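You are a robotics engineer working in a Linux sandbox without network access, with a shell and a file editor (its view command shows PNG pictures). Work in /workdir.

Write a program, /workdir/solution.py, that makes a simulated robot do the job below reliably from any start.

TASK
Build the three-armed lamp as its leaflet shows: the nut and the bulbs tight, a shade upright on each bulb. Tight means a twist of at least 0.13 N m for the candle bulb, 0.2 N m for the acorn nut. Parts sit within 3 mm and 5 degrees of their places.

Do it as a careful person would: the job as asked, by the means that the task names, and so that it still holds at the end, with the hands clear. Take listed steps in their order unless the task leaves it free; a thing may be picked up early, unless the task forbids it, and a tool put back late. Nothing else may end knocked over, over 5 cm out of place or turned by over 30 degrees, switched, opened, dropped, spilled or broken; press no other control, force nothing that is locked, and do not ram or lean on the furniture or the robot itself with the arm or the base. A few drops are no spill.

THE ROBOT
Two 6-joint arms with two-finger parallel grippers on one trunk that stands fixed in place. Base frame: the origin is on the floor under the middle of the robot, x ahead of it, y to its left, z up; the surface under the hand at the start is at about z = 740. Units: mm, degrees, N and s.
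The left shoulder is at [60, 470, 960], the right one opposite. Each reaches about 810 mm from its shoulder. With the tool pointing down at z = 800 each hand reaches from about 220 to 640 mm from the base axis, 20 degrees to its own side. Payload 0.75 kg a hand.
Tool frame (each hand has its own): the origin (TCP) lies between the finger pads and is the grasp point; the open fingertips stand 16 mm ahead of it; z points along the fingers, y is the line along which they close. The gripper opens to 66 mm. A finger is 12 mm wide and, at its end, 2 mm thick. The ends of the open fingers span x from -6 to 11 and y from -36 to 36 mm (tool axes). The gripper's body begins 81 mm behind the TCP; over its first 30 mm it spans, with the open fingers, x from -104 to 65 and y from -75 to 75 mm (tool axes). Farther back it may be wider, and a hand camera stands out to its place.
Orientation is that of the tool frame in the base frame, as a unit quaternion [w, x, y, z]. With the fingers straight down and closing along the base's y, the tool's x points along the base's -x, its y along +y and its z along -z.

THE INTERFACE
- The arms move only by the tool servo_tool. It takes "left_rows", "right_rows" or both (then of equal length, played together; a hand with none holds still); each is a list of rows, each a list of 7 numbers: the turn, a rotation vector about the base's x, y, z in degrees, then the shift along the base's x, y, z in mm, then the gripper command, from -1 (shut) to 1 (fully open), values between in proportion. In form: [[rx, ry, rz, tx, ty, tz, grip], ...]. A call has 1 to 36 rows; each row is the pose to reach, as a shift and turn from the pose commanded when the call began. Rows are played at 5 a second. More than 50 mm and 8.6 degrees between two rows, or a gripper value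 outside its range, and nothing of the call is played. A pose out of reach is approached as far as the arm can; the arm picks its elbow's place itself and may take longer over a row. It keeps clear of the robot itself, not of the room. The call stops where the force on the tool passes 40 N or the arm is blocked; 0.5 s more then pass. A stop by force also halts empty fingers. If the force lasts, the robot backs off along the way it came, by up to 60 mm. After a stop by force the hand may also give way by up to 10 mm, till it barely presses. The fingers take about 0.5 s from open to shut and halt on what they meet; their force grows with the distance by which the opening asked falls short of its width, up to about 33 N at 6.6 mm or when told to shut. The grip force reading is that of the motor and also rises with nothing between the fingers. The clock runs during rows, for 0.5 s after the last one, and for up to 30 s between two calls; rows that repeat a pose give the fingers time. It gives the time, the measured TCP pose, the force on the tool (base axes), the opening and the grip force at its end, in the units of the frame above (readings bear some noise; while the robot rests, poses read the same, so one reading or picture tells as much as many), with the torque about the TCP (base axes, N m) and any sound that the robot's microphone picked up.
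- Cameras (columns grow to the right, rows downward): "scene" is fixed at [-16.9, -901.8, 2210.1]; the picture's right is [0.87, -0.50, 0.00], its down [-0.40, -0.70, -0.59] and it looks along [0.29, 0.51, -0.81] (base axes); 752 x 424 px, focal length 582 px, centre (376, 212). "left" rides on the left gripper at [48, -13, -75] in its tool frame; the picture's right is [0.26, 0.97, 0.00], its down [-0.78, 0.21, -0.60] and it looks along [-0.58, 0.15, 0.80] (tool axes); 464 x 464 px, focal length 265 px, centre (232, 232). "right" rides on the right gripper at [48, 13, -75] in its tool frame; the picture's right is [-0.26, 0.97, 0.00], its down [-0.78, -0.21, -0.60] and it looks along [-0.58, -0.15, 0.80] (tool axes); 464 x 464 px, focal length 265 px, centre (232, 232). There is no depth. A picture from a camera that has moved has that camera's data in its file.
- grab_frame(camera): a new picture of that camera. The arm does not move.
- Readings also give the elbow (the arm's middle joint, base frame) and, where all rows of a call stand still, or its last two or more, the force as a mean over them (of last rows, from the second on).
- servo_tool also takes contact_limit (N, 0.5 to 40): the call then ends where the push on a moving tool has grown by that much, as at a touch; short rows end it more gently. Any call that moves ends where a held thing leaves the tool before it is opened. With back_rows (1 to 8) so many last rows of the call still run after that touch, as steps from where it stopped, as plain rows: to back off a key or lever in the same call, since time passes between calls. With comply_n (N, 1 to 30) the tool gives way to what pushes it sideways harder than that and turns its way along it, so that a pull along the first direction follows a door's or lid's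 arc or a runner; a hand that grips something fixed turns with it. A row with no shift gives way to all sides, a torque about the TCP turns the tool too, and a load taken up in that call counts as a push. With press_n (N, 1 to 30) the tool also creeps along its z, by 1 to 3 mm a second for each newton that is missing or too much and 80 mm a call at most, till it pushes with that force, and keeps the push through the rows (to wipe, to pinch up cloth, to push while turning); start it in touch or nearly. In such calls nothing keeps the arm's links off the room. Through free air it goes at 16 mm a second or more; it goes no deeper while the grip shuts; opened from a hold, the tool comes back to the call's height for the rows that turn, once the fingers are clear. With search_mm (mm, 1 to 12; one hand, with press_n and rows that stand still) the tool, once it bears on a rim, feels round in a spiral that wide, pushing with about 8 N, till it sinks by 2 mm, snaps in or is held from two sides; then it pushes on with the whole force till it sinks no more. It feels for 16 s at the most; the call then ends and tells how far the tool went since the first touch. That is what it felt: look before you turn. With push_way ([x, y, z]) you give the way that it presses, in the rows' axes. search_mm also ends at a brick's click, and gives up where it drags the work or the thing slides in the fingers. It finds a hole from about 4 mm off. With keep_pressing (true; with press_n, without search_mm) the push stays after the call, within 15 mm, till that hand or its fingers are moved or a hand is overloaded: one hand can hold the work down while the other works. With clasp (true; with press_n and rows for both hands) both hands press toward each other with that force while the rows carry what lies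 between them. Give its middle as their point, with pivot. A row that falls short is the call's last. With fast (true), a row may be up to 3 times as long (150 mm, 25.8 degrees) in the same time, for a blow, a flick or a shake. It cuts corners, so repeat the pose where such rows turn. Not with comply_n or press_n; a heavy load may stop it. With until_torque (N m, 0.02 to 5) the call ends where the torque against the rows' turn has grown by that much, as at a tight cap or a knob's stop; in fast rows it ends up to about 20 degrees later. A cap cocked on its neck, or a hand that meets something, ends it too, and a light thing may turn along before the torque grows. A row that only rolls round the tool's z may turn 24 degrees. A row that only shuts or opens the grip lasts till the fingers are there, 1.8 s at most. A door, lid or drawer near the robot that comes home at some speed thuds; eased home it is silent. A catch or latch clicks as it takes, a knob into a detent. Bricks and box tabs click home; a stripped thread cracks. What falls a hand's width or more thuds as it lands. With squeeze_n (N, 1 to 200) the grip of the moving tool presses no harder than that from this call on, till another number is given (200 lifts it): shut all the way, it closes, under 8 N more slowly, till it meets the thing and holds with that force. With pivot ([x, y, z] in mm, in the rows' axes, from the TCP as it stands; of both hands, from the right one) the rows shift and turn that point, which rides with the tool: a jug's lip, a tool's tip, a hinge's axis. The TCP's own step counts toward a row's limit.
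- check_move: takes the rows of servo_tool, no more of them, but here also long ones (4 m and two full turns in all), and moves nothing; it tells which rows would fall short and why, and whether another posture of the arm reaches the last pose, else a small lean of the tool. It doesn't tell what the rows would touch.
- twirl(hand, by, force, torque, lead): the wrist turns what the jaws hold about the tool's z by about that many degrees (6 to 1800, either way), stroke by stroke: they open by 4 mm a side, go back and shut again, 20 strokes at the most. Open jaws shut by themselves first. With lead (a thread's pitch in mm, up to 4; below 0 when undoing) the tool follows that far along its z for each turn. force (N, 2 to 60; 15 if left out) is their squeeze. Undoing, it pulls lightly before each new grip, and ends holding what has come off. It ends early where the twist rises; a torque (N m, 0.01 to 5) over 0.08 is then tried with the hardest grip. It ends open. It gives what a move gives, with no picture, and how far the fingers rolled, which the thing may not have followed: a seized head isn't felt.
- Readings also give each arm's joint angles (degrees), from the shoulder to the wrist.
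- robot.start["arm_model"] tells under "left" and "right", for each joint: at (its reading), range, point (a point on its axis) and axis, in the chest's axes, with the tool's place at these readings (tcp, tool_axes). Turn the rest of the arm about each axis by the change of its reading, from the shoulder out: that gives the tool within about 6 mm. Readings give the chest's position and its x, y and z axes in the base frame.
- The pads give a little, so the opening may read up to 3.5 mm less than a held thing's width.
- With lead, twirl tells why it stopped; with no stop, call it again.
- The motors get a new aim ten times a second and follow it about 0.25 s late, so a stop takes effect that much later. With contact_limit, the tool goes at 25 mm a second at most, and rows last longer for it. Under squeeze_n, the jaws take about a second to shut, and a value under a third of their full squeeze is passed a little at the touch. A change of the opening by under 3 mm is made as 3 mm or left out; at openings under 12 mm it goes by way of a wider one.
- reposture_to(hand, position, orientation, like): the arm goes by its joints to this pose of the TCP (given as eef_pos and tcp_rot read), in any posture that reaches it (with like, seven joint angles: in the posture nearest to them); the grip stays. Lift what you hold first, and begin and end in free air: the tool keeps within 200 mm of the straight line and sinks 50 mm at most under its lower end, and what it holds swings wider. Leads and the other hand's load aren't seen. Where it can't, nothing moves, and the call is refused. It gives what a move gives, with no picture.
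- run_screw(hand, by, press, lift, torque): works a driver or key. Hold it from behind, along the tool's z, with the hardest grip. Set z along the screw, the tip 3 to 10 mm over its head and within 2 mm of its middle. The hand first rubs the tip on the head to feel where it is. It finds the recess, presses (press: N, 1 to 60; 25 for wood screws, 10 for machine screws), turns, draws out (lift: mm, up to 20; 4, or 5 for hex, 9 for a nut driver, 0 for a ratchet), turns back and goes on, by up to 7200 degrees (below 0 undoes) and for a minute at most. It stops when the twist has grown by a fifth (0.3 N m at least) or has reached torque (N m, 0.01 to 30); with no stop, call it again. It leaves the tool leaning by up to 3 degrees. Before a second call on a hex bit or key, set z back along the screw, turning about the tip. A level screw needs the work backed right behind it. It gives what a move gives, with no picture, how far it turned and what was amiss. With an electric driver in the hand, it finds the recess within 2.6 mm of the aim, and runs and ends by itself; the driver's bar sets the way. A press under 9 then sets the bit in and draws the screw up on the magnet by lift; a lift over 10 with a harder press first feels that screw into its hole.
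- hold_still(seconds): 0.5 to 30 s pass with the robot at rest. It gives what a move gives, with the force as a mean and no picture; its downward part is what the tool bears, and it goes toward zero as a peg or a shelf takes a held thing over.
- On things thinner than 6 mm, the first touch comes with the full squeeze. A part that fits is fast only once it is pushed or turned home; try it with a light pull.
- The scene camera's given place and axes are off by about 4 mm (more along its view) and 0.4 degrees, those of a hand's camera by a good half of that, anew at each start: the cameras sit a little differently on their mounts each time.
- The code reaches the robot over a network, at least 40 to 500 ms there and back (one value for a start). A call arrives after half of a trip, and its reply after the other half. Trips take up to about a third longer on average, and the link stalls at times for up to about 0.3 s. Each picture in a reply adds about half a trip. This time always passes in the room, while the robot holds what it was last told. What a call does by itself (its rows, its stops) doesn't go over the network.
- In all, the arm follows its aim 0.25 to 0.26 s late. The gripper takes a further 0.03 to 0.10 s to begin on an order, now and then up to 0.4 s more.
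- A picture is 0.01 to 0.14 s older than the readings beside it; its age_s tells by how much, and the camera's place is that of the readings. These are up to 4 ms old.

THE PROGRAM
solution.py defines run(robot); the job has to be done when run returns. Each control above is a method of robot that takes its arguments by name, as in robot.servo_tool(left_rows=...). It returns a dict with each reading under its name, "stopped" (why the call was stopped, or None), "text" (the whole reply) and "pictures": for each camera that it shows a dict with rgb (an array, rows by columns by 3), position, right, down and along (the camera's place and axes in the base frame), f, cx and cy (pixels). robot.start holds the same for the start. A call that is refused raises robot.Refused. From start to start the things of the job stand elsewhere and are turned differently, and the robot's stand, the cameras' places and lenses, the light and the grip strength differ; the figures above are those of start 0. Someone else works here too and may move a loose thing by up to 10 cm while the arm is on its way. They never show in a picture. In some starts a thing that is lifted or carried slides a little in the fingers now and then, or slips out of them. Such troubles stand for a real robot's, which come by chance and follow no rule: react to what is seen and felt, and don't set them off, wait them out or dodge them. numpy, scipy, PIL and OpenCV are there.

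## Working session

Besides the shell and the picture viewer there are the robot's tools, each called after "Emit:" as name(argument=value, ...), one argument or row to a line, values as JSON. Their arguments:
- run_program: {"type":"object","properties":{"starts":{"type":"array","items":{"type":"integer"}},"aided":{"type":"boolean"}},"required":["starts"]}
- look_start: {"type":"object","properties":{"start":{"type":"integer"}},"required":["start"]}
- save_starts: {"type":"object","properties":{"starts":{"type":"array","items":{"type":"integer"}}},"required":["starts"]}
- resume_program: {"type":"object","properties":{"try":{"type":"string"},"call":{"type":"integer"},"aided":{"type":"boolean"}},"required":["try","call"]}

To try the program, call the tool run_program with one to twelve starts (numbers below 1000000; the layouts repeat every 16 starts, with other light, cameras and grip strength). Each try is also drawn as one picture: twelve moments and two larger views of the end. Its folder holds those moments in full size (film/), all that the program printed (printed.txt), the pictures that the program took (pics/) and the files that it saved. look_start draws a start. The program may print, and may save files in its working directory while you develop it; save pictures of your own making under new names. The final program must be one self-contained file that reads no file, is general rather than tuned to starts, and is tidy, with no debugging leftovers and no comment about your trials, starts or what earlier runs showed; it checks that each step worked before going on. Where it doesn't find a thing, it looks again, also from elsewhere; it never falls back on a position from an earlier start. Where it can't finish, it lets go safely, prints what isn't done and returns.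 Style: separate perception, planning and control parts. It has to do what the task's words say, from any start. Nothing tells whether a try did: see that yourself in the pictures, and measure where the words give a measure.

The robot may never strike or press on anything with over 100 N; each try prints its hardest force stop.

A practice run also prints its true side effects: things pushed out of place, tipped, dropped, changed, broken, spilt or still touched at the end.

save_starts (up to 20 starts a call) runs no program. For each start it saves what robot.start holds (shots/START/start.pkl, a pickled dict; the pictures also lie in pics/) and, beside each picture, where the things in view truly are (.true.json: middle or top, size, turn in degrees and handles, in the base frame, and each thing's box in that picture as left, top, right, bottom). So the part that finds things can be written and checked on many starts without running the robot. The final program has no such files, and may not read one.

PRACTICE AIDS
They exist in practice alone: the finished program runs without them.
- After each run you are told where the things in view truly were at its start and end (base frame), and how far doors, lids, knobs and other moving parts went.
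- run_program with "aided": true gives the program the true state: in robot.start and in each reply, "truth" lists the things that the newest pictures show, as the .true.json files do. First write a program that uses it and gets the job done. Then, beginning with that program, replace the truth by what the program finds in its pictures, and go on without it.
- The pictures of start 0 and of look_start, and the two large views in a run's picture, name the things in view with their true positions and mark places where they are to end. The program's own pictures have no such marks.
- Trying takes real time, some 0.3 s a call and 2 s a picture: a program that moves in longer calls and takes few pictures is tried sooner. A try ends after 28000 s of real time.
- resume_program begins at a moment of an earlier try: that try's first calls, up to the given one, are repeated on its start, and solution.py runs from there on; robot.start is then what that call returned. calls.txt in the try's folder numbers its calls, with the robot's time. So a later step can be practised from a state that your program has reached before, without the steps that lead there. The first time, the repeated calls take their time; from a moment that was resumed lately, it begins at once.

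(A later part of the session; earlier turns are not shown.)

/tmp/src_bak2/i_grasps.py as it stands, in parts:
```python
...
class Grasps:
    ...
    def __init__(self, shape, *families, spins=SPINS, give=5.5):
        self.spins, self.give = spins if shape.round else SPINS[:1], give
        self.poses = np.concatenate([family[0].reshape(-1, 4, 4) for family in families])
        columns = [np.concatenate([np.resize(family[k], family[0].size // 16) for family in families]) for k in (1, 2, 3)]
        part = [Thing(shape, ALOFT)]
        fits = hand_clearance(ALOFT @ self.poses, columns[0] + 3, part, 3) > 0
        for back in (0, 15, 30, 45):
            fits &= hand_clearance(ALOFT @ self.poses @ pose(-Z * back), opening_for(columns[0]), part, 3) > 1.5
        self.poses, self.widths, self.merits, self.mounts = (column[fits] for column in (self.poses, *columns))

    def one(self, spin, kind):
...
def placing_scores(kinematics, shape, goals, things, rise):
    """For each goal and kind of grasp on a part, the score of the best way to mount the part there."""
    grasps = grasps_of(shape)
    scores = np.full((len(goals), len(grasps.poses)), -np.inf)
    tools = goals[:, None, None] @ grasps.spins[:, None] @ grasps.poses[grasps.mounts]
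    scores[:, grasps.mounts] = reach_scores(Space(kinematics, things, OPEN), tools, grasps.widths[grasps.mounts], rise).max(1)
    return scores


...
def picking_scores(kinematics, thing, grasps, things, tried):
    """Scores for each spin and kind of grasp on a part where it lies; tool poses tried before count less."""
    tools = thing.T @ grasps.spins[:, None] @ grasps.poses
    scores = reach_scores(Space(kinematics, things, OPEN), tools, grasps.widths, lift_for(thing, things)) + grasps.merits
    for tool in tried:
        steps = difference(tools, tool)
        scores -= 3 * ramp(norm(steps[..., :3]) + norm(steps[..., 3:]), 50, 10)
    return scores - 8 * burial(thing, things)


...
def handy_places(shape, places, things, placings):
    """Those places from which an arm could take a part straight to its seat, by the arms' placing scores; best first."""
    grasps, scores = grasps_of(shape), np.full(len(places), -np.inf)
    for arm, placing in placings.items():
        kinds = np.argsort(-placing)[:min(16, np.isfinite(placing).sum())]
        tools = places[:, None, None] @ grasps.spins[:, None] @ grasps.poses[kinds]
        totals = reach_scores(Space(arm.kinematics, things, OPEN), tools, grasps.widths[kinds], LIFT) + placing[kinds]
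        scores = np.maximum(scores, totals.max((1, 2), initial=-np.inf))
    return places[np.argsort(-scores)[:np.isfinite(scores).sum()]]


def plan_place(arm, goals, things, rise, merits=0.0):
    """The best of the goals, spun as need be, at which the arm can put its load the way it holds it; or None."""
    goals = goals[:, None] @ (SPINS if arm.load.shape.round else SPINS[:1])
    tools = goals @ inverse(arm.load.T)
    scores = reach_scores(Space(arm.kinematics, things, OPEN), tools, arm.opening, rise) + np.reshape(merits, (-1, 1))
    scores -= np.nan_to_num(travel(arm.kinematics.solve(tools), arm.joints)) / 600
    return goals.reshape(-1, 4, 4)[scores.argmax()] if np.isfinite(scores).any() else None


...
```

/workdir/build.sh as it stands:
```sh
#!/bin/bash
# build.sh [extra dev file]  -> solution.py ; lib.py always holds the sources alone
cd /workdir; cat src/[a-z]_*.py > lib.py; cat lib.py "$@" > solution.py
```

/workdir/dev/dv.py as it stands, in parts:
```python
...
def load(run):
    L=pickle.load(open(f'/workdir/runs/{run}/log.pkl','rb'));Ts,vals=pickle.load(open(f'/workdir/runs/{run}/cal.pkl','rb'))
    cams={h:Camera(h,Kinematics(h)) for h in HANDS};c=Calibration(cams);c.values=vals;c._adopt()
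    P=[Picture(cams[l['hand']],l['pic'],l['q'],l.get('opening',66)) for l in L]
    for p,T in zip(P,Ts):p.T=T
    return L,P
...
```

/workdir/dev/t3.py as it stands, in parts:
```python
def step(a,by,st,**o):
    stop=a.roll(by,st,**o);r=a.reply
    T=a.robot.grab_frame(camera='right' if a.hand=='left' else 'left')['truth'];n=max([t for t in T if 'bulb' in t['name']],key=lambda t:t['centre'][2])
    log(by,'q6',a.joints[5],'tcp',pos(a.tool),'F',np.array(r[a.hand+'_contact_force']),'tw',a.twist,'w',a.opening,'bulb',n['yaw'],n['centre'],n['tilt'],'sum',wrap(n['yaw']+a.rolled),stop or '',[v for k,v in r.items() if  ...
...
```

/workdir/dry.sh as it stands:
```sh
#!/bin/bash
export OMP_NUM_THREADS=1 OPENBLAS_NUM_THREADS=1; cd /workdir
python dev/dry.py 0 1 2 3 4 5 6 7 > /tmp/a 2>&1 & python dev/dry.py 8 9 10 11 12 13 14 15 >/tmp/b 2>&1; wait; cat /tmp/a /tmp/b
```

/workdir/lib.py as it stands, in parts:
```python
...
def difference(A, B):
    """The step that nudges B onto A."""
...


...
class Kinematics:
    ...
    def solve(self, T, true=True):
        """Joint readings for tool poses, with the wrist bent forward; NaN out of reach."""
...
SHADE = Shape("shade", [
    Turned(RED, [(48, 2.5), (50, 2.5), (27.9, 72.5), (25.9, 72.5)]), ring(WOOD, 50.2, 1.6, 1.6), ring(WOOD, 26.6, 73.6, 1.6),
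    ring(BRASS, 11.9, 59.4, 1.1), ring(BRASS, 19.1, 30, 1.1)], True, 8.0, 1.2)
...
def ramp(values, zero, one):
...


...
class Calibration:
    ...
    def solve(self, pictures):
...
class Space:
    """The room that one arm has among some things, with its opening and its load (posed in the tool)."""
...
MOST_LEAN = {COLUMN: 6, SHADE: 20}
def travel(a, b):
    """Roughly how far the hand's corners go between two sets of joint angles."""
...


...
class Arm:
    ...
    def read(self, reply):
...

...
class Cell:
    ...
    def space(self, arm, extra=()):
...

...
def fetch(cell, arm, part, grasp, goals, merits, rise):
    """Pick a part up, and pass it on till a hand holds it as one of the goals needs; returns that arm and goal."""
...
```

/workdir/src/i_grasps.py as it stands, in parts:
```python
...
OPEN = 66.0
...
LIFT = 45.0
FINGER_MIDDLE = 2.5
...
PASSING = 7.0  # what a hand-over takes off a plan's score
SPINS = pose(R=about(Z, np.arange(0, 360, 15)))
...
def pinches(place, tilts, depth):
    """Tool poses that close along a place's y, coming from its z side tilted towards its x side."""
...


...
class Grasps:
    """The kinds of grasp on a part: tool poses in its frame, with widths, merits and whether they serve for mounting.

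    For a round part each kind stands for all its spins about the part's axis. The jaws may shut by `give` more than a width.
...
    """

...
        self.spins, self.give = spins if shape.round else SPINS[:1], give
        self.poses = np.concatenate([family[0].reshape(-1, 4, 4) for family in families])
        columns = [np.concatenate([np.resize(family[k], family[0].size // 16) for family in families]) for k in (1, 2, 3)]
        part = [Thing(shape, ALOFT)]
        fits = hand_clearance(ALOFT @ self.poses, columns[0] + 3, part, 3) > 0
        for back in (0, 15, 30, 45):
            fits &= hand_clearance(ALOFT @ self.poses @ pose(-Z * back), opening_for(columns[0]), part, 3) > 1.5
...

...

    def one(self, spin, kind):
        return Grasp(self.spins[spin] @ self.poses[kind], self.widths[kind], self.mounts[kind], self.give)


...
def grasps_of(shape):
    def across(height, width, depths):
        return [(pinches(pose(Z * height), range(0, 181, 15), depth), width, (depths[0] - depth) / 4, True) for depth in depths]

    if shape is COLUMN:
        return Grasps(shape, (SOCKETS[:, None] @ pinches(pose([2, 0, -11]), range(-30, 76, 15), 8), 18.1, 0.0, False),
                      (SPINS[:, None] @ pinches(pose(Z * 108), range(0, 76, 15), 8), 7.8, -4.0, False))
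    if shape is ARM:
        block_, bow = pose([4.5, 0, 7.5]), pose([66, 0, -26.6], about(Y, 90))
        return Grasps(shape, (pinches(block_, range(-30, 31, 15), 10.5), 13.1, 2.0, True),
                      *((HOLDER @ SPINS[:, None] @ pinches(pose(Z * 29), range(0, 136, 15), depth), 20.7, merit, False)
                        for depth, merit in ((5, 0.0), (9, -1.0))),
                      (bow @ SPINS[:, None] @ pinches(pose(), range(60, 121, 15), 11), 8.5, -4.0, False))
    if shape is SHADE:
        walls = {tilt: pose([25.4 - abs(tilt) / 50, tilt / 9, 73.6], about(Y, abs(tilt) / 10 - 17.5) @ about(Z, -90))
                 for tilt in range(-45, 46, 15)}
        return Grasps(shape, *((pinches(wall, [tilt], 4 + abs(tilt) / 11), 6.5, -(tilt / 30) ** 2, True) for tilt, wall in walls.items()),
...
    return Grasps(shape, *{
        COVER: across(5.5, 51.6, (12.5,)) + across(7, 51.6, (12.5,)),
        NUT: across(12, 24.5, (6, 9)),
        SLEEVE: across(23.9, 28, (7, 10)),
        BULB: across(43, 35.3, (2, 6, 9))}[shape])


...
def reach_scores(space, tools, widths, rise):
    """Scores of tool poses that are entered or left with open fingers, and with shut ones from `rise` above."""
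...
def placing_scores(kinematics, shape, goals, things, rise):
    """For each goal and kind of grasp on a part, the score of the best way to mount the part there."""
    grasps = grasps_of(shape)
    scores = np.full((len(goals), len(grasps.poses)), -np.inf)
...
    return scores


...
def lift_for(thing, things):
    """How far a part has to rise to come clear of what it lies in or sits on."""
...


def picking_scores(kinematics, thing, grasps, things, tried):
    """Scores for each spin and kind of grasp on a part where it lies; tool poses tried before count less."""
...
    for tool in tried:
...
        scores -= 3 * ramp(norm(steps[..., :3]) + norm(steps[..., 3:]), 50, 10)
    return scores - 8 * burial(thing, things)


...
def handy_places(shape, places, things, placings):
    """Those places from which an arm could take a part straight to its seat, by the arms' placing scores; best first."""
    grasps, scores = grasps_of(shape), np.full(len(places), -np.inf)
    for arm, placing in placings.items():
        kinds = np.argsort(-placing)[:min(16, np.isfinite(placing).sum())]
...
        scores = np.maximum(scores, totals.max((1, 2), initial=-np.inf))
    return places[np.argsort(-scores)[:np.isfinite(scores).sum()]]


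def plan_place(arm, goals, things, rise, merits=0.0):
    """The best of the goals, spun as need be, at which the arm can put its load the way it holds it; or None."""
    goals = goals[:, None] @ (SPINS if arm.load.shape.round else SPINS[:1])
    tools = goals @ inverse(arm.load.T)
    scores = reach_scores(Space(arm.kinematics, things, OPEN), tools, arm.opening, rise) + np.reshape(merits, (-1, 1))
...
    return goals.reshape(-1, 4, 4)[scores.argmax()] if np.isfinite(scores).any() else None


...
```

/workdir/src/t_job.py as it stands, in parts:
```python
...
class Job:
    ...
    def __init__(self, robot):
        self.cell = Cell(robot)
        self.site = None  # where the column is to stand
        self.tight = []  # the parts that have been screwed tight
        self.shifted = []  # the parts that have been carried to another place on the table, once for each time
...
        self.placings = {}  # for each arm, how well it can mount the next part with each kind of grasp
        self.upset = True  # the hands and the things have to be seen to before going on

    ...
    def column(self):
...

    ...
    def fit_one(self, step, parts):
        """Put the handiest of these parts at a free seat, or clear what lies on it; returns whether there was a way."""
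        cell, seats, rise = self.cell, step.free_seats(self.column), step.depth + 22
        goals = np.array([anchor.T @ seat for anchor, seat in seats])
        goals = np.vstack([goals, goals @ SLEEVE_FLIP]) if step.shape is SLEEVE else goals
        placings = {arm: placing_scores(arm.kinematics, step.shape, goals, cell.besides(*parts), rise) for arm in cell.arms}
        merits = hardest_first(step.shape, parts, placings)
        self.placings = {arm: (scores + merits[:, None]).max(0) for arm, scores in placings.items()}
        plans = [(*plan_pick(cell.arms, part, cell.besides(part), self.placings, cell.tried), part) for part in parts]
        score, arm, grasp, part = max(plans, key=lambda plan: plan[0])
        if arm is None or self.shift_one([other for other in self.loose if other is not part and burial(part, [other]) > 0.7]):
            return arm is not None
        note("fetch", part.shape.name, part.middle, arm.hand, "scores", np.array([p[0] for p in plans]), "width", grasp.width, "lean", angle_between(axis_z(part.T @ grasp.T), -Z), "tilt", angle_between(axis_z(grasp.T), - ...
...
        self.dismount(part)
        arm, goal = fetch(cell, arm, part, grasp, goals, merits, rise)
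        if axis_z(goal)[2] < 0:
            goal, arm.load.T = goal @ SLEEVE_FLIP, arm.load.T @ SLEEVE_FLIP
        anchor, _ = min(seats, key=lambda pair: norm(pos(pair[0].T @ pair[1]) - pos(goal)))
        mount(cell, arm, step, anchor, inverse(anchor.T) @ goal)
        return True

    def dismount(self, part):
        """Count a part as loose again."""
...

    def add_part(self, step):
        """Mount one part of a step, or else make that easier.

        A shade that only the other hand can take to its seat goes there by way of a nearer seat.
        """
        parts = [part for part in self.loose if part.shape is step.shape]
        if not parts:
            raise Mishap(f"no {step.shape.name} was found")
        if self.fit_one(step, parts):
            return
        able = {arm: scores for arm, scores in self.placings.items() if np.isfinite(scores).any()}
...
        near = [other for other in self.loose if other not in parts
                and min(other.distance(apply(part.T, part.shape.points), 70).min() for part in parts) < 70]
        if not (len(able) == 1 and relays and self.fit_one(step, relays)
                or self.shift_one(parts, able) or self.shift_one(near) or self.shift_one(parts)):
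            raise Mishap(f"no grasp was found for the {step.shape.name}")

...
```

```bash
cd /workdir; python - <<'E'
def sub(f,a,b,n=1):
    s=open(f).read();assert s.count(a)>=1,(f,a);open(f,'w').write(s.replace(a,b) if n==0 else s.replace(a,b,n))
f='src/i_grasps.py'
sub(f,'''        tools = {tilt: pinches(wall, [tilt], 4 + abs(tilt) / 11) for tilt, wall in walls.items()}
        # A steep grasp with the wrist turned over could not carry the shade upright.
        return Grasps(shape, *((T[T[:, 2, 0] < 0.35], 6.5, -(tilt / 30) ** 2, True) for tilt, T in tools.items()),
                      spins=SPINS[[3, 4, 5, 11, 12, 13, 19, 20, 21]])
''','''        return Grasps(shape, *((pinches(wall, [tilt], 4 + abs(tilt) / 11), 6.5, -(tilt / 30) ** 2, True) for tilt, wall in walls.items()),
                      spins=SPINS[[3, 4, 5, 11, 12, 13, 19, 20, 21]], sided=True)
''')
sub(f,'''The jaws may shut by `give` more than a width.
    """

    def __init__(self, shape, *families, spins=SPINS, give=5.5):''','''The jaws may shut by `give` more than a width.
    A part that has to stay upright is `sided`: it cannot be carried through a whole roll of the wrist, so each kind
    comes twice, once for either side of the roll's range.
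    """

    def __init__(self, shape, *families, spins=SPINS, give=5.5, sided=False):''')
sub(f,'''        self.poses, self.widths, self.merits, self.mounts = (column[fits] for column in (self.poses, *columns))
''','''        kinds = np.repeat(np.nonzero(fits)[0], 1 + sided)
        self.poses, self.widths, self.merits, self.mounts = (column[kinds] for column in (self.poses, *columns))
        self.sides = np.resize([1, -1], len(kinds)) * sided

    def scores(self, space, parts, rise, kinds=slice(None)):
        """Scores for each of the part's poses, each spin and each kind."""
        tools = parts[..., None, None, :, :] @ self.spins[:, None] @ self.poses[kinds]
        scores = reach_scores(space, tools, self.widths[kinds], rise)
        return np.where(space.kinematics.solve(tools)[..., 5] * self.sides[kinds] < -SIDE_OVERLAP, -np.inf, scores)
''')
sub(f,'''PASSING = 7.0''','''SIDE_OVERLAP = 60.0
PASSING = 7.0''')
sub(f,'''    tools = goals[:, None, None] @ grasps.spins[:, None] @ grasps.poses[grasps.mounts]
    scores[:, grasps.mounts] = reach_scores(Space(kinematics, things, OPEN), tools, grasps.widths[grasps.mounts], rise).max(1)
''','''    scores[:, grasps.mounts] = grasps.scores(Space(kinematics, things, OPEN), goals, rise, grasps.mounts).max(1)
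''')
sub(f,'''    tools = thing.T @ grasps.spins[:, None] @ grasps.poses
    scores = reach_scores(Space(kinematics, things, OPEN), tools, grasps.widths, lift_for(thing, things)) + grasps.merits
    for tool in tried:
        steps = difference(tools, tool)
''','''    scores = grasps.scores(Space(kinematics, things, OPEN), thing.T, lift_for(thing, things)) + grasps.merits
    for tool in tried:
        steps = difference(thing.T @ grasps.spins[:, None] @ grasps.poses, tool)
''')
sub(f,'''        tools = places[:, None, None] @ grasps.spins[:, None] @ grasps.poses[kinds]
        totals = reach_scores(Space(arm.kinematics, things, OPEN), tools, grasps.widths[kinds], LIFT) + placing[kinds]
''','''        totals = grasps.scores(Space(arm.kinematics, things, OPEN), places, LIFT, kinds) + placing[kinds]
''')
sub(f,'''    scores -= np.nan_to_num(travel(arm.kinematics.solve(tools), arm.joints)) / 600
''','''    joints = np.nan_to_num(arm.kinematics.solve(tools))
    scores -= travel(joints, arm.joints) / 600
    if arm.load.shape in MOST_LEAN:
        scores -= 20 * ramp(np.abs(joints[..., 5] - arm.joints[5]), 150, 260)
''')
f='src/t_job.py'
sub(f,'''        relays = [part for part in self.column.family if part.shape is step.shape is SHADE]
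''','''        relays = [part for part in self.column.family if part.shape is step.shape is SHADE and part not in self.relayed]
''')
sub(f,'''        self.placings = {}  #''','''        self.relayed = []  # the shades that have been moved on from one bulb to another
        self.placings = {}  #''')
sub(f,'''        self.dismount(part)
        arm, goal = fetch(''','''        self.relayed += [part] * (part not in self.loose)
        self.dismount(part)
        arm, goal = fetch(''')
E
./build.sh dev/h.py; ./dry.sh
```

```text
0 59s 47 m 158 pics buLv coRv nuR~v HL[350  10] arL arL arLv arL> coR nuR slL slR slR buL buL buL shR shR shR  
1 40s 46 m 154 pics coLv HL[360  30] arL arL arL(-6)> coL nuL~v nuL slR slR slR buL buL buL(-4) shR shR shR  
2 38s 46 m 152 pics shRv HR[330 -40] arL arL arL(-5)> coR nuR slR slR slR buL buL buL shR shR shR  
3 38s 48 m 156 pics arLv arLv HL[360  20] arL arL arL> coR nuL slR slR slR buL buL buL shR shR shRv shR  
4 57s 53 m 160 pics nuL~v coLv buRv HR[320  30] arL arL> arL(-4)> coL nuL slR slR slR buR buL buL shR shR shR  
5 36s 44 m 150 pics HR[350  30] arL arL arL coR nuR slR slR slL buL buL buL(-3)> shR shR shR  
6 47s 51 m 163 pics slLv nuL~v HL[370  90] arL arL arL(-5)> coL nuL slR slL slL buL buL buL shR shR(-4) shL shR  
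7 49s 52 m 166 pics buLv arLv coLv HL[360  80] arL arL(-6)> arL(-12)>> coL nuR slR slR slR buL buL buL shR shR shRv shR  
8 43s 45 m 150 pics nuR~v buR~(-4)v HL[320  80] arL arL arL coR nuR slR slR slR buL buR buL shR shR shR  
9 45s 52 m 160 pics arRv buLv coRv HR[330 -10] arR arL(-4)> arL(-7)> coR nuL slL slR slR buL buL buL shR shR shR  
10 58s 66 m 174 pics buLv nuLv HL[370 190] arL(-13)>> arL(-13)>> arL(-14)>> coL nuL slL [gap -4.0 in withdraw] slR slL buL buL buL shL shR shR  
11 47s 54 m 164 pics slRv coLv HL[370  20] arL arL> arL(-7)> coL nuR slR slR slR buL buL buL(-4)> shR shR shRv shR  
12 40s 48 m 148 pics slLv HR[320 -30] arL arL arL coR nuL slL slR slR buL buL buL shR shR shR  
13 58s 50 m 162 pics slLv buRv nuRv HR[370 -30] arL arL> arL(-4)> coL nuR slR slR slL buL buR buL~v buL shR shR shR  
14 51s 49 m 160 pics buLv buRv coRv HR[330 -20] arL arL> arL(-4)> coR nuR slR slR slR buR buL buL shR shR shR  
15 68s 63 m 178 pics arLv slRv coLv HL[360  80] nuL~(-7)v arL(-4)> arL(-12)>> arL(-13)>> coL nuL slR slR slR buL buL buL(-3)> shR shR shR  
```

```bash
cd /workdir; ./build.sh dev/h.py; cp -r src /tmp/src_bak3; free -m
```

```text
               total        used        free      shared  buff/cache   available
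Mem:            3984         310        3631          13         264        3673
Swap:              0           0           0
```

Emit:
run_program(
  starts=[101,108,98,99,96],
)

```text
start 101: the program ran to its end; ended at 1374 s after 681 calls; force stops 0; side effects: bra pegs was pushed out of place; bra bulb is still touched; picture: runs/023_start101/film.png
truly, at the start (base frame, mm): lamp column middle [466.0, 77.0, 807.0], turned 178.0 degrees; lamp arm middle [508.0, 343.0, 805.0], turned 70.0 degrees; candle sleeve middle [390.0, -324.0, 764.0], turned 154.0 degrees; small red shade middle [609.0, -153.0, 778.0], turned 13.0 degrees; lamp arm middle [570.0, 320.0, 805.0], turned 70.0 degrees; candle sleeve middle [617.0, 20.0, 764.0], turned 120.0 degrees; small red shade middle [682.0, -345.0, 778.0], turned -16.0 degrees; lamp arm middle [415.0, 491.0, 783.0], turned -160.0 degrees; candle sleeve middle [569.0, -274.0, 764.0], turned -145.0 degrees; small red shade middle [480.0, -250.0, 778.0], turned -90.0 degrees; column cover middle [443.0, -146.0, 748.0], turned 130.0 degrees; candle bulb middle [363.0, 193.0, 757.0], turned -79.0 degrees; candle bulb middle [316.0, 305.0, 757.0], turned -125.0 degrees; candle bulb middle [627.0, 161.0, 757.0], turned -66.0 degrees; acorn nut middle [446.0, -68.0, 753.0], turned -37.0 degrees; sleeve board middle [370.0, -185.0, 753.0], turned -90.0 degrees
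truly, at the end (base frame, mm): lamp column middle [428.0, -162.0, 814.0], turned -168.0 degrees; lamp arm middle [447.0, -228.0, 860.0], turned -76.0 degrees; candle sleeve middle [456.0, -261.0, 884.0], turned -143.0 degrees; small red shade middle [609.0, -153.0, 778.0], turned 13.0 degrees; lamp arm middle [484.0, -109.0, 847.0], turned 42.0 degrees; candle sleeve middle [513.0, -82.0, 863.0], turned -54.0 degrees; small red shade middle [682.0, -345.0, 778.0], turned -16.0 degrees; lamp arm middle [361.0, -133.0, 853.0], turned 160.0 degrees; candle sleeve middle [328.0, -118.0, 874.0], turned 119.0 degrees; small red shade middle [498.0, -261.0, 778.0], turned -92.0 degrees; column cover middle [430.0, -157.0, 864.0], turned -24.0 degrees; candle bulb middle [363.0, 193.0, 757.0], turned -79.0 degrees; candle bulb middle [458.0, -256.0, 935.0], turned 76.0 degrees; candle bulb middle [627.0, 161.0, 757.0], turned -66.0 degrees; acorn nut middle [431.0, -154.0, 889.0], turned -112.0 degrees; sleeve board middle [362.0, -284.0, 753.0], turned -88.0 degrees
Trying again: the nut did not come tight on its seat
Trying again: the bulb did not come tight on its seat
Trying again: the arm is not where it was
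Trying again: the right arm was stopped on its way: stopped in row 24 (right hand): the held thing left the tool; the commanded pose is now the measured one
Trying again: the right arm was stopped on its way: stopped in row 4 (right hand): the arm was blocked (hand on something outside); the commanded pose is now the measured one
                            ~~~~~~~~~~^^^^^^^^^^^^^^^^^
  File "solution.py", line 1134, in best_views
    while len(chosen) < count and worth.max() > 0.03:
                                  ~~~~~~~~~^^
    return umr_maximum(a, axis, None, out, keepdims, initial, where)
ValueError: zero-size array to reduction operation maximum which has no identity

start 108: the program ran to its end; ended at 2165 s after 1019 calls; force stops 4, the hardest at 54 N; side effects: none; picture: runs/023_start108/film.png
truly, at the start (base frame, mm): lamp column middle [463.0, -27.0, 807.0], turned -94.0 degrees; lamp arm middle [374.0, 273.0, 805.0], turned 95.0 degrees; candle sleeve middle [476.0, -301.0, 764.0], turned 6.0 degrees; small red shade middle [569.0, -181.0, 778.0], turned 6.0 degrees; lamp arm middle [440.0, 279.0, 805.0], turned 95.0 degrees; candle sleeve middle [311.0, 70.0, 764.0], turned 144.0 degrees; small red shade middle [619.0, -357.0, 778.0], turned -5.0 degrees; lamp arm middle [561.0, 322.0, 784.0], turned 51.0 degrees; candle sleeve middle [217.0, -171.0, 764.0], turned 158.0 degrees; small red shade middle [413.0, -408.0, 778.0], turned 91.0 degrees; column cover middle [387.0, -220.0, 748.0], turned 122.0 degrees; candle bulb middle [367.0, 506.0, 757.0], turned 10.0 degrees; candle bulb middle [400.0, 418.0, 757.0], turned 101.0 degrees; candle bulb middle [596.0, 67.0, 757.0], turned 30.0 degrees; acorn nut middle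 [364.0, 87.0, 753.0], turned 75.0 degrees; arm rack middle [440.0, 273.0, 767.0], turned 95.0 degrees
truly, at the end (base frame, mm): lamp column middle [312.0, -51.0, 807.0], turned -83.0 degrees; lamp arm middle [285.0, -119.0, 847.0], turned -112.0 degrees; candle sleeve middle [421.0, -41.0, 867.0], turned 21.0 degrees; small red shade middle [569.0, -181.0, 778.0], turned 6.0 degrees; lamp arm middle [269.0, 8.0, 846.0], turned 125.0 degrees; candle sleeve middle [248.0, 38.0, 867.0], turned 124.0 degrees; small red shade middle [619.0, -357.0, 778.0], turned -5.0 degrees; lamp arm middle [385.0, -44.0, 846.0], turned 5.0 degrees; candle sleeve middle [271.0, -153.0, 867.0], turned 115.0 degrees; small red shade middle [413.0, -408.0, 778.0], turned 91.0 degrees; column cover middle [312.0, -52.0, 857.0], turned -173.0 degrees; candle bulb middle [271.0, -153.0, 918.0], turned -82.0 degrees; candle bulb middle [248.0, 39.0, 918.0], turned 67.0 degrees; candle bulb middle [421.0, -41.0, 918.0], turned 110.0 degrees; acorn nut middle [312.0, -51.0, 883.0], turned 62.0 degrees; bulb rack middle [285.0, 290.0, 751.0], turned -90.0 degrees
Trying again: the column is not where it was slid to
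Trying again: no way was found to pass the arm to the right hand
Trying again: the arm is not where it should be
Trying again: the bulb is not on its thread
Trying again: the left arm cannot reach that far
Trying again: the bulb is not where it should be
Trying again: the bulb did not come tight on its seat
Trying again: the right arm was stopped: stopped in row 8 (right hand): the held thing left the tool; the commanded pose is now the measured one
Trying again: the right arm was stopped on its way: stopped in row 5 (right hand): the force on the tool passed its limit at 47 N (the readings are from after the stop); the commanded pose is now the measured one
Trying again: the right arm was stopped on its way: stopped in row 5 (right hand): the force on the tool passed its limit at 54 N (the readings are from after the stop); the commanded pose is now the measured one
Trying again: the right arm was stopped on its way: stopped in row 5 (right hand): the force on the tool passed its limit at 49 N (the readings are from after the stop); the commanded pose is now the measured one
Trying again: the right arm was stopped on its way: stopped in row 5 (right hand): the force on the tool passed its limit at 46 N (the readings are from after the stop); the commanded pose is now the measured one
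Not done: 1 x bulb, 3 x shade

start 98: the program ran to its end; ended at 2369 s after 1157 calls; force stops 0; side effects: none; picture: runs/023_start98/film.png
truly, at the start (base frame, mm): lamp column middle [520.0, 12.0, 807.0], turned 90.0 degrees; lamp arm middle [391.0, 282.0, 805.0], turned 97.0 degrees; candle sleeve middle [417.0, -371.0, 764.0], turned -25.0 degrees; small red shade middle [352.0, -25.0, 778.0], turned -36.0 degrees; lamp arm middle [457.0, 290.0, 805.0], turned 97.0 degrees; candle sleeve middle [347.0, -149.0, 764.0], turned -77.0 degrees; small red shade middle [566.0, -373.0, 778.0], turned -6.0 degrees; lamp arm middle [489.0, 397.0, 763.0], turned -111.0 degrees; candle sleeve middle [358.0, -228.0, 764.0], turned 19.0 degrees; small red shade middle [308.0, -436.0, 778.0], turned -155.0 degrees; column cover middle [217.0, 12.0, 748.0], turned -135.0 degrees; candle bulb middle [466.0, 159.0, 757.0], turned 109.0 degrees; candle bulb middle [292.0, 468.0, 757.0], turned -121.0 degrees; candle bulb middle [370.0, 125.0, 757.0], turned 52.0 degrees; acorn nut middle [413.0, -171.0, 753.0], turned 115.0 degrees; arm rack middle [458.0, 284.0, 767.0], turned 97.0 degrees
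truly, at the end (base frame, mm): lamp column middle [330.0, -37.0, 807.0], turned 118.0 degrees; lamp arm middle [334.0, 36.0, 846.0], turned 86.0 degrees; candle sleeve middle [337.0, 73.0, 867.0], turned 0.0 degrees; small red shade middle [423.0, -96.0, 928.0], turned 83.0 degrees; lamp arm middle [264.0, -70.0, 846.0], turned -154.0 degrees; small red shade middle [582.0, -381.0, 778.0], turned 3.0 degrees; lamp arm middle [392.0, -76.0, 847.0], turned -32.0 degrees; small red shade middle [230.0, -86.0, 928.0], turned 5.0 degrees; column cover middle [330.0, -37.0, 857.0], turned -87.0 degrees; candle bulb middle [337.0, 73.0, 918.0], turned 53.0 degrees; candle bulb middle [423.0, -96.0, 918.0], turned 134.0 degrees; candle bulb middle [231.0, -86.0, 918.0], turned -94.0 degrees; acorn nut middle [330.0, -37.0, 883.0], turned -97.0 degrees; bulb rack middle [285.0, 290.0, 751.0], turned -90.0 degrees; sleeve board middle [270.0, -235.0, 753.0], turned -90.0 degrees; arm rack middle [455.0, 284.0, 767.0], turned 96.0 degrees
Trying again: the column is not where it was slid to
Trying again: the column is not where it was slid to
Trying again: the column is not where it was slid to
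Trying again: the column is not where it was slid to
Trying again: the left arm was stopped: stopped in row 5 (left hand): the held thing left the tool; the commanded pose is now the measured one
Trying again: the shade did not stay in its place
Trying again: no way was found to pass the shade to the left hand
Trying again: no way was found to pass the shade to the left hand
Trying again: no way was found to pass the shade to the left hand
Trying again: no way was found to pass the shade to the left hand
Trying again: no way was found to pass the shade to the left hand
Trying again: no way was found to pass the shade to the left hand
Not done: 2 x shade

start 99: the program ran to its end; ended at 2548 s after 1084 calls; force stops 0; side effects: bra shade is still touched; picture: runs/023_start99/film.png
truly, at the start (base frame, mm): lamp column middle [591.0, 63.0, 807.0], turned 172.0 degrees; lamp arm middle [436.0, 28.0, 783.0], turned 79.0 degrees; candle sleeve middle [300.0, -165.0, 764.0], turned -40.0 degrees; small red shade middle [662.0, -156.0, 778.0], turned -25.0 degrees; lamp arm middle [413.0, 127.0, 757.0], turned 8.0 degrees; candle sleeve middle [361.0, -221.0, 753.0], turned 100.0 degrees; small red shade middle [633.0, -342.0, 778.0], turned 180.0 degrees; lamp arm middle [652.0, 392.0, 773.0], turned -94.0 degrees; candle sleeve middle [312.0, -278.0, 764.0], turned -43.0 degrees; small red shade middle [484.0, -372.0, 778.0], turned 18.0 degrees; column cover middle [506.0, -104.0, 748.0], turned 51.0 degrees; candle bulb middle [303.0, 177.0, 757.0], turned 122.0 degrees; candle bulb middle [303.0, 262.0, 757.0], turned 149.0 degrees; candle bulb middle [484.0, 473.0, 757.0], turned 2.0 degrees; acorn nut middle [529.0, 199.0,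 753.0], turned 162.0 degrees; sleeve board middle [411.0, -202.0, 753.0], turned -81.0 degrees
truly, at the end (base frame, mm): lamp column middle [379.0, 16.0, 807.0], turned -165.0 degrees; lamp arm middle [309.0, 37.0, 846.0], turned 163.0 degrees; small red shade middle [662.0, -156.0, 778.0], turned -25.0 degrees; lamp arm middle [396.0, -55.0, 846.0], turned -77.0 degrees; candle sleeve middle [458.0, 93.0, 867.0], turned -32.0 degrees; small red shade middle [282.0, -415.0, 977.0], turned -149.0 degrees; lamp arm middle [432.0, 67.0, 847.0], turned 44.0 degrees; candle sleeve middle [274.0, 47.0, 867.0], turned -62.0 degrees; small red shade middle [405.0, -91.0, 926.0], turned 36.0 degrees; column cover middle [380.0, 16.0, 857.0], turned 25.0 degrees; candle bulb middle [459.0, 93.0, 918.0], turned 72.0 degrees; candle bulb middle [274.0, 47.0, 918.0], turned 45.0 degrees; candle bulb middle [405.0, -91.0, 918.0], turned 96.0 degrees; acorn nut middle [379.0, 16.0, 883.0], turned 44.0 degrees; bulb rack middle [385.0, 340.0, 751.0], turned -90.0 degrees; sleeve board middle [411.0, -202.0, 753.0], turned -81.0 degrees
Trying again: the arm is not where it should be
Trying again: the column is not where it was slid to
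Trying again: the column is not where it was slid to
Trying again: the column is not where it was slid to
Trying again: the column is not where it was slid to
Trying again: row 1 steps farther than a row can; nothing moved
Trying again: the nut is not where it should be
Trying again: the shade could not be lined up
Trying again: the right arm was stopped on its way: out of reach
Trying again: the right arm cannot go straight there
Trying again: the right arm cannot go straight there
Trying again: the right arm cannot go straight there
Trying again: the right arm cannot go straight there
While standing clear: the right arm cannot go straight there
Not done: 2 x shade

start 96: the program ran to its end; ended at 1286 s after 663 calls; force stops 0; side effects: none; picture: runs/023_start96/film.png
truly, at the start (base frame, mm): lamp column middle [606.0, 124.0, 807.0], turned -113.0 degrees; lamp arm middle [530.0, 464.0, 783.0], turned -55.0 degrees; candle sleeve middle [296.0, 211.0, 764.0], turned -42.0 degrees; small red shade middle [623.0, -115.0, 778.0], turned -82.0 degrees; lamp arm middle [576.0, 317.0, 805.0], turned 88.0 degrees; candle sleeve middle [456.0, -384.0, 764.0], turned 7.0 degrees; small red shade middle [629.0, -294.0, 778.0], turned 100.0 degrees; lamp arm middle [685.0, 353.0, 764.0], turned -56.0 degrees; candle sleeve middle [497.0, -339.0, 764.0], turned -107.0 degrees; small red shade middle [494.0, -183.0, 778.0], turned -180.0 degrees; column cover middle [392.0, -29.0, 748.0], turned -32.0 degrees; candle bulb middle [382.0, 61.0, 757.0], turned -60.0 degrees; candle bulb middle [293.0, 332.0, 757.0], turned -178.0 degrees; candle bulb middle [359.0, 187.0, 757.0], turned -37.0 degrees; acorn nut middle [577.0, -14.0, 753.0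], turned 85.0 degrees; sleeve board middle [370.0, -185.0, 753.0], turned -90.0 degrees
truly, at the end (base frame, mm): lamp column middle [353.0, 5.0, 807.0], turned -136.0 degrees; lamp arm middle [373.0, 75.0, 847.0], turned 74.0 degrees; candle sleeve middle [384.0, 110.0, 867.0], turned -31.0 degrees; small red shade middle [623.0, -115.0, 778.0], turned -82.0 degrees; lamp arm middle [403.0, -48.0, 846.0], turned -46.0 degrees; candle sleeve middle [246.0, -20.0, 867.0], turned 60.0 degrees; small red shade middle [629.0, -294.0, 778.0], turned 100.0 degrees; lamp arm middle [281.0, -12.0, 846.0], turned -167.0 degrees; candle sleeve middle [429.0, -74.0, 867.0], turned -66.0 degrees; small red shade middle [494.0, -183.0, 778.0], turned -180.0 degrees; candle bulb middle [405.0, 568.0, 756.0], turned -83.0 degrees; candle bulb middle [305.0, 338.0, 755.0], turned -35.0 degrees; candle bulb middle [429.0, -74.0, 918.0], turned 96.0 degrees; acorn nut middle [353.0, 5.0, 883.0], turned -146.0 degrees; sleeve board middle [370.0, -185.0, 753.0], turned -90.0 degrees; bulb rack middle [385.0, 340.0, 751.0], turned -90.0 degrees
Trying again: the arm is not where it should be
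Trying again: the left arm was stopped: stopped in row 8 (left hand): the held thing left the tool; the commanded pose is now the measured one
Trying again: the right arm was stopped on its way: stopped in row 7 (right hand): the held thing left the tool; the commanded pose is now the measured one
Trying again: the left arm was stopped: stopped in row 6 (left hand): the held thing left the tool; the commanded pose is now the measured one
Trying again: the left arm was stopped on its way: out of reach
                            ~~~~~~~~~~^^^^^^^^^^^^^^^^^
  File "solution.py", line 1134, in best_views
    while len(chosen) < count and worth.max() > 0.03:
                                  ~~~~~~~~~^^
    return umr_maximum(a, axis, None, out, keepdims, initial, where)
ValueError: zero-size array to reduction operation maximum which has no identity
```

```bash
cd /workdir; grep -v "^ *[0-9]* *\(stock\|look at\)" runs/023_start101/log.txt | cut -c1-190 | head -150
```

```text
  34 calibration [[-0.2 -0.1  0.2  0.2  0.6 -1.5  0.2 -0.1  0.  -0.3 -0.2 -1.1]
 [-0.1  0.1 -0.2 -0.   1.1 -1.7  0.1  0.  -0.   0.5  0.  -0.8]]
  34 ---- mark clock 58.9 cpu 25 mem 542
  34 haul right 18.1 [463.74  76.85 739.98] [360.    40.   739.98] site [360.    40.   739.98] [   0.      0.      0.   -103.74  -36.85    0.  ]
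  38 refit column [-0.07 -0.09 -0.03  0.19  0.01 -0.04] [0.9] [528] q 0.9
  42    around 0.68 [ 0.28  0.27 -0.13 -0.14  0.01  0.82]
  43    shut [ 0.13  0.24 -0.11  0.38 -0.17  0.42] width 18.1 17.8
  53 hauled [-0.04  0.08 -0.77  0.1  -0.37  0.48] to site [  0.12   0.04   3.21 -16.31   7.18  -0.48] 0.86
  53 ---- mark clock 125.8 cpu 29 mem 542
  53 fetch sleeve [614.7   19.63 764.13] left scores [3.71] width 28 lean 45.06 shift to [539.99 480.   740.01]
  55 refit sleeve [-0.37 -0.08  0.03  0.03 -0.05  0.02] [0.81] [111] q 0.72
  59    around 0.71 [-0.13  0.12  0.12 -0.69  0.71 -0.55]
  60    shut [-0.31  0.38  0.12 -0.57 -1.   -0.55] width 28 27.3
  70 refit sleeve [-0.24 -0.07  0.01  0.46 -2.73  0.81] [0.81] [124] q 0.59
  70 ---- mark clock 165.4 cpu 33 mem 542
  70 fetch arm [412.41 489.61 784.15] left scores [5.83 2.1  1.76] width 13.1 lean 3.75 tilt 0.0 [-0.16 -3.33]
  74 refit arm [-0.14  0.04 -0.24 -0.16 -0.49 -0.73] [0.73] [270] q 0.68
  78    around 0.63 [ 0.12 -0.05  0.09  0.49  0.73  0.6 ]
  79    shut [ 0.06 -0.23  0.21  0.88  0.92 -0.09] width 13.1 13.2
  85    load arm [-0.19  0.45  0.38  0.15  0.4  -1.54] [0.84 0.73] [ 39 195]
  85 refit column [-0.11 -0.19 -0.26  0.46 -0.54  1.47] [0.83 0.79] [524 275] q 0.79
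  85    lined [ 0.38  1.8  14.64]
  89    load arm [ 0.11 -0.08 -0.25  0.35 -0.03 -0.34] [0.86 0.7 ] [ 40 183]
  89 refit column [ 0.04  0.02 -0.01  0.1   0.09 -0.28] [0.82 0.72] [524 274] q 0.76
  89    lined [0.42 1.03 1.3 ]
  94    pressed [ 0.77  0.57 -0.02]
  96    load arm [-0.21 -0.75 -0.2   0.   -0.21  0.52] [0.89 0.85] [ 12 127]
  96    lowered [ 0.22  0.9  -0.22]
 101 refit column [-0.07  0.06  0.19 -0.17 -0.04  0.04] [0.9  0.86] [492 260] q 0.86
 101 refit arm [-0.8  -1.37 -0.11  0.16 -0.44  0.54] [0.79 0.86] [277 154] q 0.8
 101    inspect [1.6  0.47 0.54]
 101 ---- mark clock 221.1 cpu 36 mem 542
 101 fetch arm [567.53 319.31 805.46] left scores [2.1  1.76] width 13.1 lean 1.56 tilt 0.0 [-0.16 -2.35]
 105 refit arm [ 0.14 -0.09 -0.05 -0.04  0.53 -0.93] [0.83] [259] q 0.79
 111    around 0.58 [ 0.05 -0.1  -0.06  0.13  0.8   0.18]
 112    shut [ 0.08 -0.14 -0.05  0.13  0.41 -0.81] width 13.1 13.2
 117    load arm [ 0.91 -0.02 -0.31  0.21  0.4  -0.25] [0.72 0.73] [ 47 206]
 117 refit column [-0.01  0.09 -0.1  -0.26  0.03 -1.15] [0.85 0.88] [444 471] q 0.86
 117    lined [ 1.21  1.81 22.84]
 121    load arm [ 0.02 -0.07  0.32 -0.18 -0.16 -0.1 ] [0.9 0.8] [ 48 202]
 121 refit column [ 0.03  0.03 -0.01 -0.11  0.05  0.05] [0.86 0.87] [469 473] q 0.86
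 121    lined [0.52 0.9  0.49]
 126    pressed [ 0.66  0.4  -0.04]
 128    load arm [-0.18  0.41 -0.51  0.54 -0.24 -0.47] [0.82 0.82] [ 15 195]
 128    lowered [0.83 0.72 0.29]
 133 refit column [ 0.02 -0.08 -0.07  0.04 -0.01 -0.03] [0.86 0.87] [464 459] q 0.85
 133 refit arm [-0.59  1.16 -0.64  0.17  0.27 -0.16] [0.83 0.86] [284 211] q 0.8
 133    inspect [ 1.31  0.32 -0.16]
 133 ---- mark clock 270.8 cpu 38 mem 542
 133 fetch arm [505.73 342.01 805.4 ] left scores [1.76] width 13.1 lean 1.37 tilt 0.0 [-0.16 -0.16]
 137 refit arm [ 0.52  0.23  2.97  0.79  1.19 -1.15] [0.58] [261] q 0.53
 141    around 0.31 [-0.1  -0.07  0.18 -0.15 -0.41 -0.12]
 142    shut [-0.16  0.23 -0.34 -1.53 -1.02 -0.41] width 13.1 13.5
 149    load arm [-0.04  0.46  0.71  1.15  0.35 -1.28] [0.89 0.72] [ 41 223]
 149 refit column [ 0.09  0.07 -0.18  0.26  0.12 -0.5 ] [0.85 0.83] [403 224] q 0.83
 149    lined [ 0.31  1.64 18.35]
 153    load arm [ 0.14 -0.11  0.07 -0.09 -0.08  0.63] [0.81 0.74] [ 42 204]
 153 refit column [-0.01  0.02  0.19 -0.01 -0.08  0.02] [0.87 0.88] [427 221] q 0.85
 153    lined [0.54 0.73 0.55]
 158    pressed [ 0.25  0.24 -1.2 ]
 160    load arm [-0.4   1.41 -0.74  0.52 -0.31 -1.4 ] [0.92 0.79] [ 12 172]
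 160    lowered [1.6  0.18 1.07]
 165 refit column [ 0.1  -0.05 -0.15  0.16  0.16 -0.14] [0.84 0.87] [396 252] q 0.84
 165 refit arm [ 1.13 -0.23 -0.74  0.06  0.1   0.49] [0.8  0.74] [276 184] q 0.72
 165    inspect [1.17 0.12 0.49]
 165 ---- mark clock 329.2 cpu 41 mem 542
 165 fetch cover [ 440.62 -146.22  747.72] right scores [2.15] width 51.6 lean 15.19 tilt 15.0 [2.61 2.51]
 169 refit cover [-0.37 -0.3   0.    0.06  0.27  0.8 ] [0.97] [77] q 0.97
 172    around 0.89 [-0.09  0.2  -0.1  -1.06 -0.65 -0.35]
 173    shut [-0.31  0.32  0.09 -0.69 -0.66 -0.74] width 51.6 48.9
 179    load cover [-0.98 -0.99 -0.33 -0.32 -0.19  0.56] [0.89 0.79] [112  64]
 179 refit column [-0.06  0.09 -0.17 -0.27 -0.17  0.45] [0.86 0.81] [101 273] q 0.8
 179    lined [ 1.88  1.1  20.09]
 183    load cover [-0.02 -0.11 -0.86  0.06 -0.04 -0.06] [0.86 0.7 ] [113  82]
 183 refit column [-0.06 -0.01  0.33 -0.05  0.07  0.03] [0.88 0.81] [122 264] q 0.81
 183    lined [ 0.15  0.15 -1.96]
 185    pressed [0.61 0.57 0.77]
 187    load cover [ 0.48 -0.55  0.04 -0.13  0.06 -0.15] [0.84 0.8 ] [100  79]
 187    lowered [0.3  0.8  0.97]
 191 refit column [ 0.11  0.04 -0.18 -0.05  0.31  0.12] [0.78 0.93] [258 192] q 0.82
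 191 refit cover [-0.21 -0.4   0.01  0.31  0.61  0.41] [0.8  0.69] [95 92] q 0.75
 191    inspect [0.45 0.68 0.41]
 191 ---- mark clock 376.6 cpu 43 mem 542
 191 fetch nut [443.81 -68.13 752.99] right scores [1.58] width 24.5 lean 29.81 tilt 60.0 [4.   3.89]
 195 refit nut [0.93 1.21 0.54 0.15 0.31 0.78] [0.79] [64] q 0.78
 203    around 0.63 [ 0.13 -0.14 -0.02 -0.41  0.29 -0.75]
 204    shut [-0.19  0.11  0.26 -1.69 -0.63 -0.04] width 24.5 25.4
 210    load nut [-0.34 -2.5  -0.21 -0.88  0.07 -0.81] [0.67 0.87] [65 30]
 210 refit column [ 0.12 -0.06 -0.16 -0.16  0.04 -0.06] [0.87 0.81] [ 78 243] q 0.81
 210    lined [ 2.97  2.44 18.69]
 214    load nut [-0.14  0.2  -0.28  0.22 -0.18 -0.18] [0.67 0.91] [60 42]
 214 refit column [-0.07  0.09  0.35 -0.19  0.14  0.22] [0.87 0.79] [ 78 242] q 0.8
 214    lined [0.54 0.19 0.52]
 216    pressed [ 0.56  0.56 -1.21]
 218    load nut [ 1.44 -3.85 -1.23 -0.32  0.16 -1.1 ] [0.79 0.79] [59 43]
 218    lowered [ 3.48  1.57 -0.82]
 223 refit column [ 0.07 -0.06  0.01  0.28 -0.19 -0.33] [0.79 0.88] [234 219] q 0.82
 223 refit nut [-2.43 -0.9  -0.11  0.06 -0.62 -0.96] [0.89 0.7 ] [46 63] q 0.78
 223    inspect [ 2.59  0.62 -0.96]
 223 ---- mark clock 427.3 cpu 45 mem 542
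 230 refit nut [-0.15  0.24 -0.02 -0.1  -0.34  0.54] [0.56 0.85] [57 42] q 0.68
 230 tighten nut left left 7.58 [2.66 0.98 7.58]
 235    around 1.08 [-0.17 -0.15 -0.01  1.37  0.63 -0.42]
 236    shut [-0.13 -0.05 -0.05  0.39  0.31 -1.  ] width 24.5 23.5
 244    stroke 0.0 idle 0.05 left 6.47 w 23.5
 252    stroke 0.0 idle 0.05 left 5.36 w 23.5
 259    stroke 0.0 idle 0.06 left 4.26 w 23.5
 268    stroke 0.0 idle 0.06 left 3.15 w 23.5
 278    stroke 0.0 idle 0.07 left 2.04 w 23.5
 286    stroke 0.0 idle 0.05 left 0.93 w 23.5
 296    stroke 0.0 idle 0.05 left 0 w 23.5
 302       call {'until_torque': 0.08} | stopped in row 3 (left hand): the torque grew by the amount asked; the commanded pose is now the measured one [] | left joints allow a turn about the
 309    twists [0.18 0.21 0.25 0.26 0.26 0.26 0.31] idle 0.05 rolled -139.3
 309    stroke 0.31 idle 0.05 left 0 w 23.5
 313 refit nut [-1.34  0.3   0.01 -3.8  -1.38  0.32] [0.64 0.92] [63 43] q 0.75
 313    inspect [1.38 4.04 0.32]
 313 MISHAP the nut did not come tight on its seat
 313       at tighten < next_move < work
 324 recheck shade [ 606.85 -152.86  778.35] [ 0.1  -0.06 -0.26] q 0.61
 324 recheck arm rack [565.41 313.77 767.  ] [-5.5   2.58 -0.19] q 0.84
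 324 recheck bulb rack [383.09 339.42 751.05] [-0.07 -0.05 -0.07] q 0.93
 324 recheck sleeve board [ 367.86 -184.97  753.11] [0.06 0.25 0.68] q 0.83
 324 recheck bulb [362.17 192.07 757.26] [ 0.18 -0.13  0.  ] q 0.91
 324 recheck bulb [314.68 303.03 757.31] [-0.07 -0.    0.46] q 0.85
 324 recheck column [376.51  32.61 806.35] [-3.14 -0.37 -0.18] q 0.83
 324 recheck sleeve [539.78 476.62 764.03] [ 0.8   1.82 -1.27] q 0.92
 324 recheck nut [372.99  31.45 883.59] [ 0.1   0.68 -0.73] q 0.78
 324 ---- mark clock 661.9 cpu 49 mem 542
 328 refit nut [-0.26 -0.3   0.01  0.34 -0.76  0.69] [0.66 0.84] [56 42] q 0.73
 328 tighten nut left left 0.46 [1.52 1.21 0.46]
 332    around 0.86 [-0.01  0.37 -0.01 -1.21 -0.05 -0.83]
 333    shut [-0.18  0.11  0.18  1.29  1.04 -1.63] width 24.5 25.1
 339       call {'until_torque': 0.08} | stopped in row 3 (left hand): the torque grew by the amount asked; the commanded pose is now the measured one [] | left joints allow a turn about the
 355    twists [ 0.02 -0.04  0.01  0.05  0.15  0.13  0.18  0.17  0.17  0.21  0.21  0.23  0.26  0.27  0.26  0.36] idle 0.05 rolled -123.99
 355    stroke 0.36 idle 0.05 left 0.33 w 23.5
 359 refit nut [-1.48 -0.64  0.   -0.45 -1.26  0.56] [0.68 0.77] [59 42] q 0.72
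 359    inspect [1.61 1.34 0.56]
 359 ---- mark clock 713.3 cpu 50 mem 542
 359 fetch sleeve [540.58 478.44 762.76] left scores [4.23 4.23 5.53] width 28 lean 3.45 tilt 0.0 [1.56 0.7 ]
 362 refit sleeve [ 3.02 -1.41 -0.17  0.04 -0.62  0.79] [0.84] [123] q 0.59
 365    around 0.97 [ 0.04  0.09 -0.12 -0.93  0.44  1.16]
 366    shut [ 0.02  0.11 -0.16 -1.11 -0.45  0.46] width 28 27.0
 373    load sleeve [-0.14  0.34 -0.01  0.11  0.52 -0.02] [0.79 0.88] [86 46]
 373 refit arm [ 0.32 -0.62 -0.13 -0.15 -0.12  0.79] [0.71 0.82] [126 165] q 0.72
 373    lined [ 1.06  2.31 17.63]
 378    load sleeve [-0.14 -0.18 -0.01 -0.04  0.06  0.01] [0.82 0.92] [85 45]
 378 refit arm [-0.27 -0.11  0.18 -0.01 -0.2   0.64] [0.7 0.8] [ 93 145] q 0.72
 378    lined [ 0.33  0.56 -0.95]
 380    pressed [ 1.23  0.9  -0.86]
 382    load sleeve [ 0.94 -1.16 -0.   -0.33 -0.21 -0.29] [0.73 0.92] [86 31]
```

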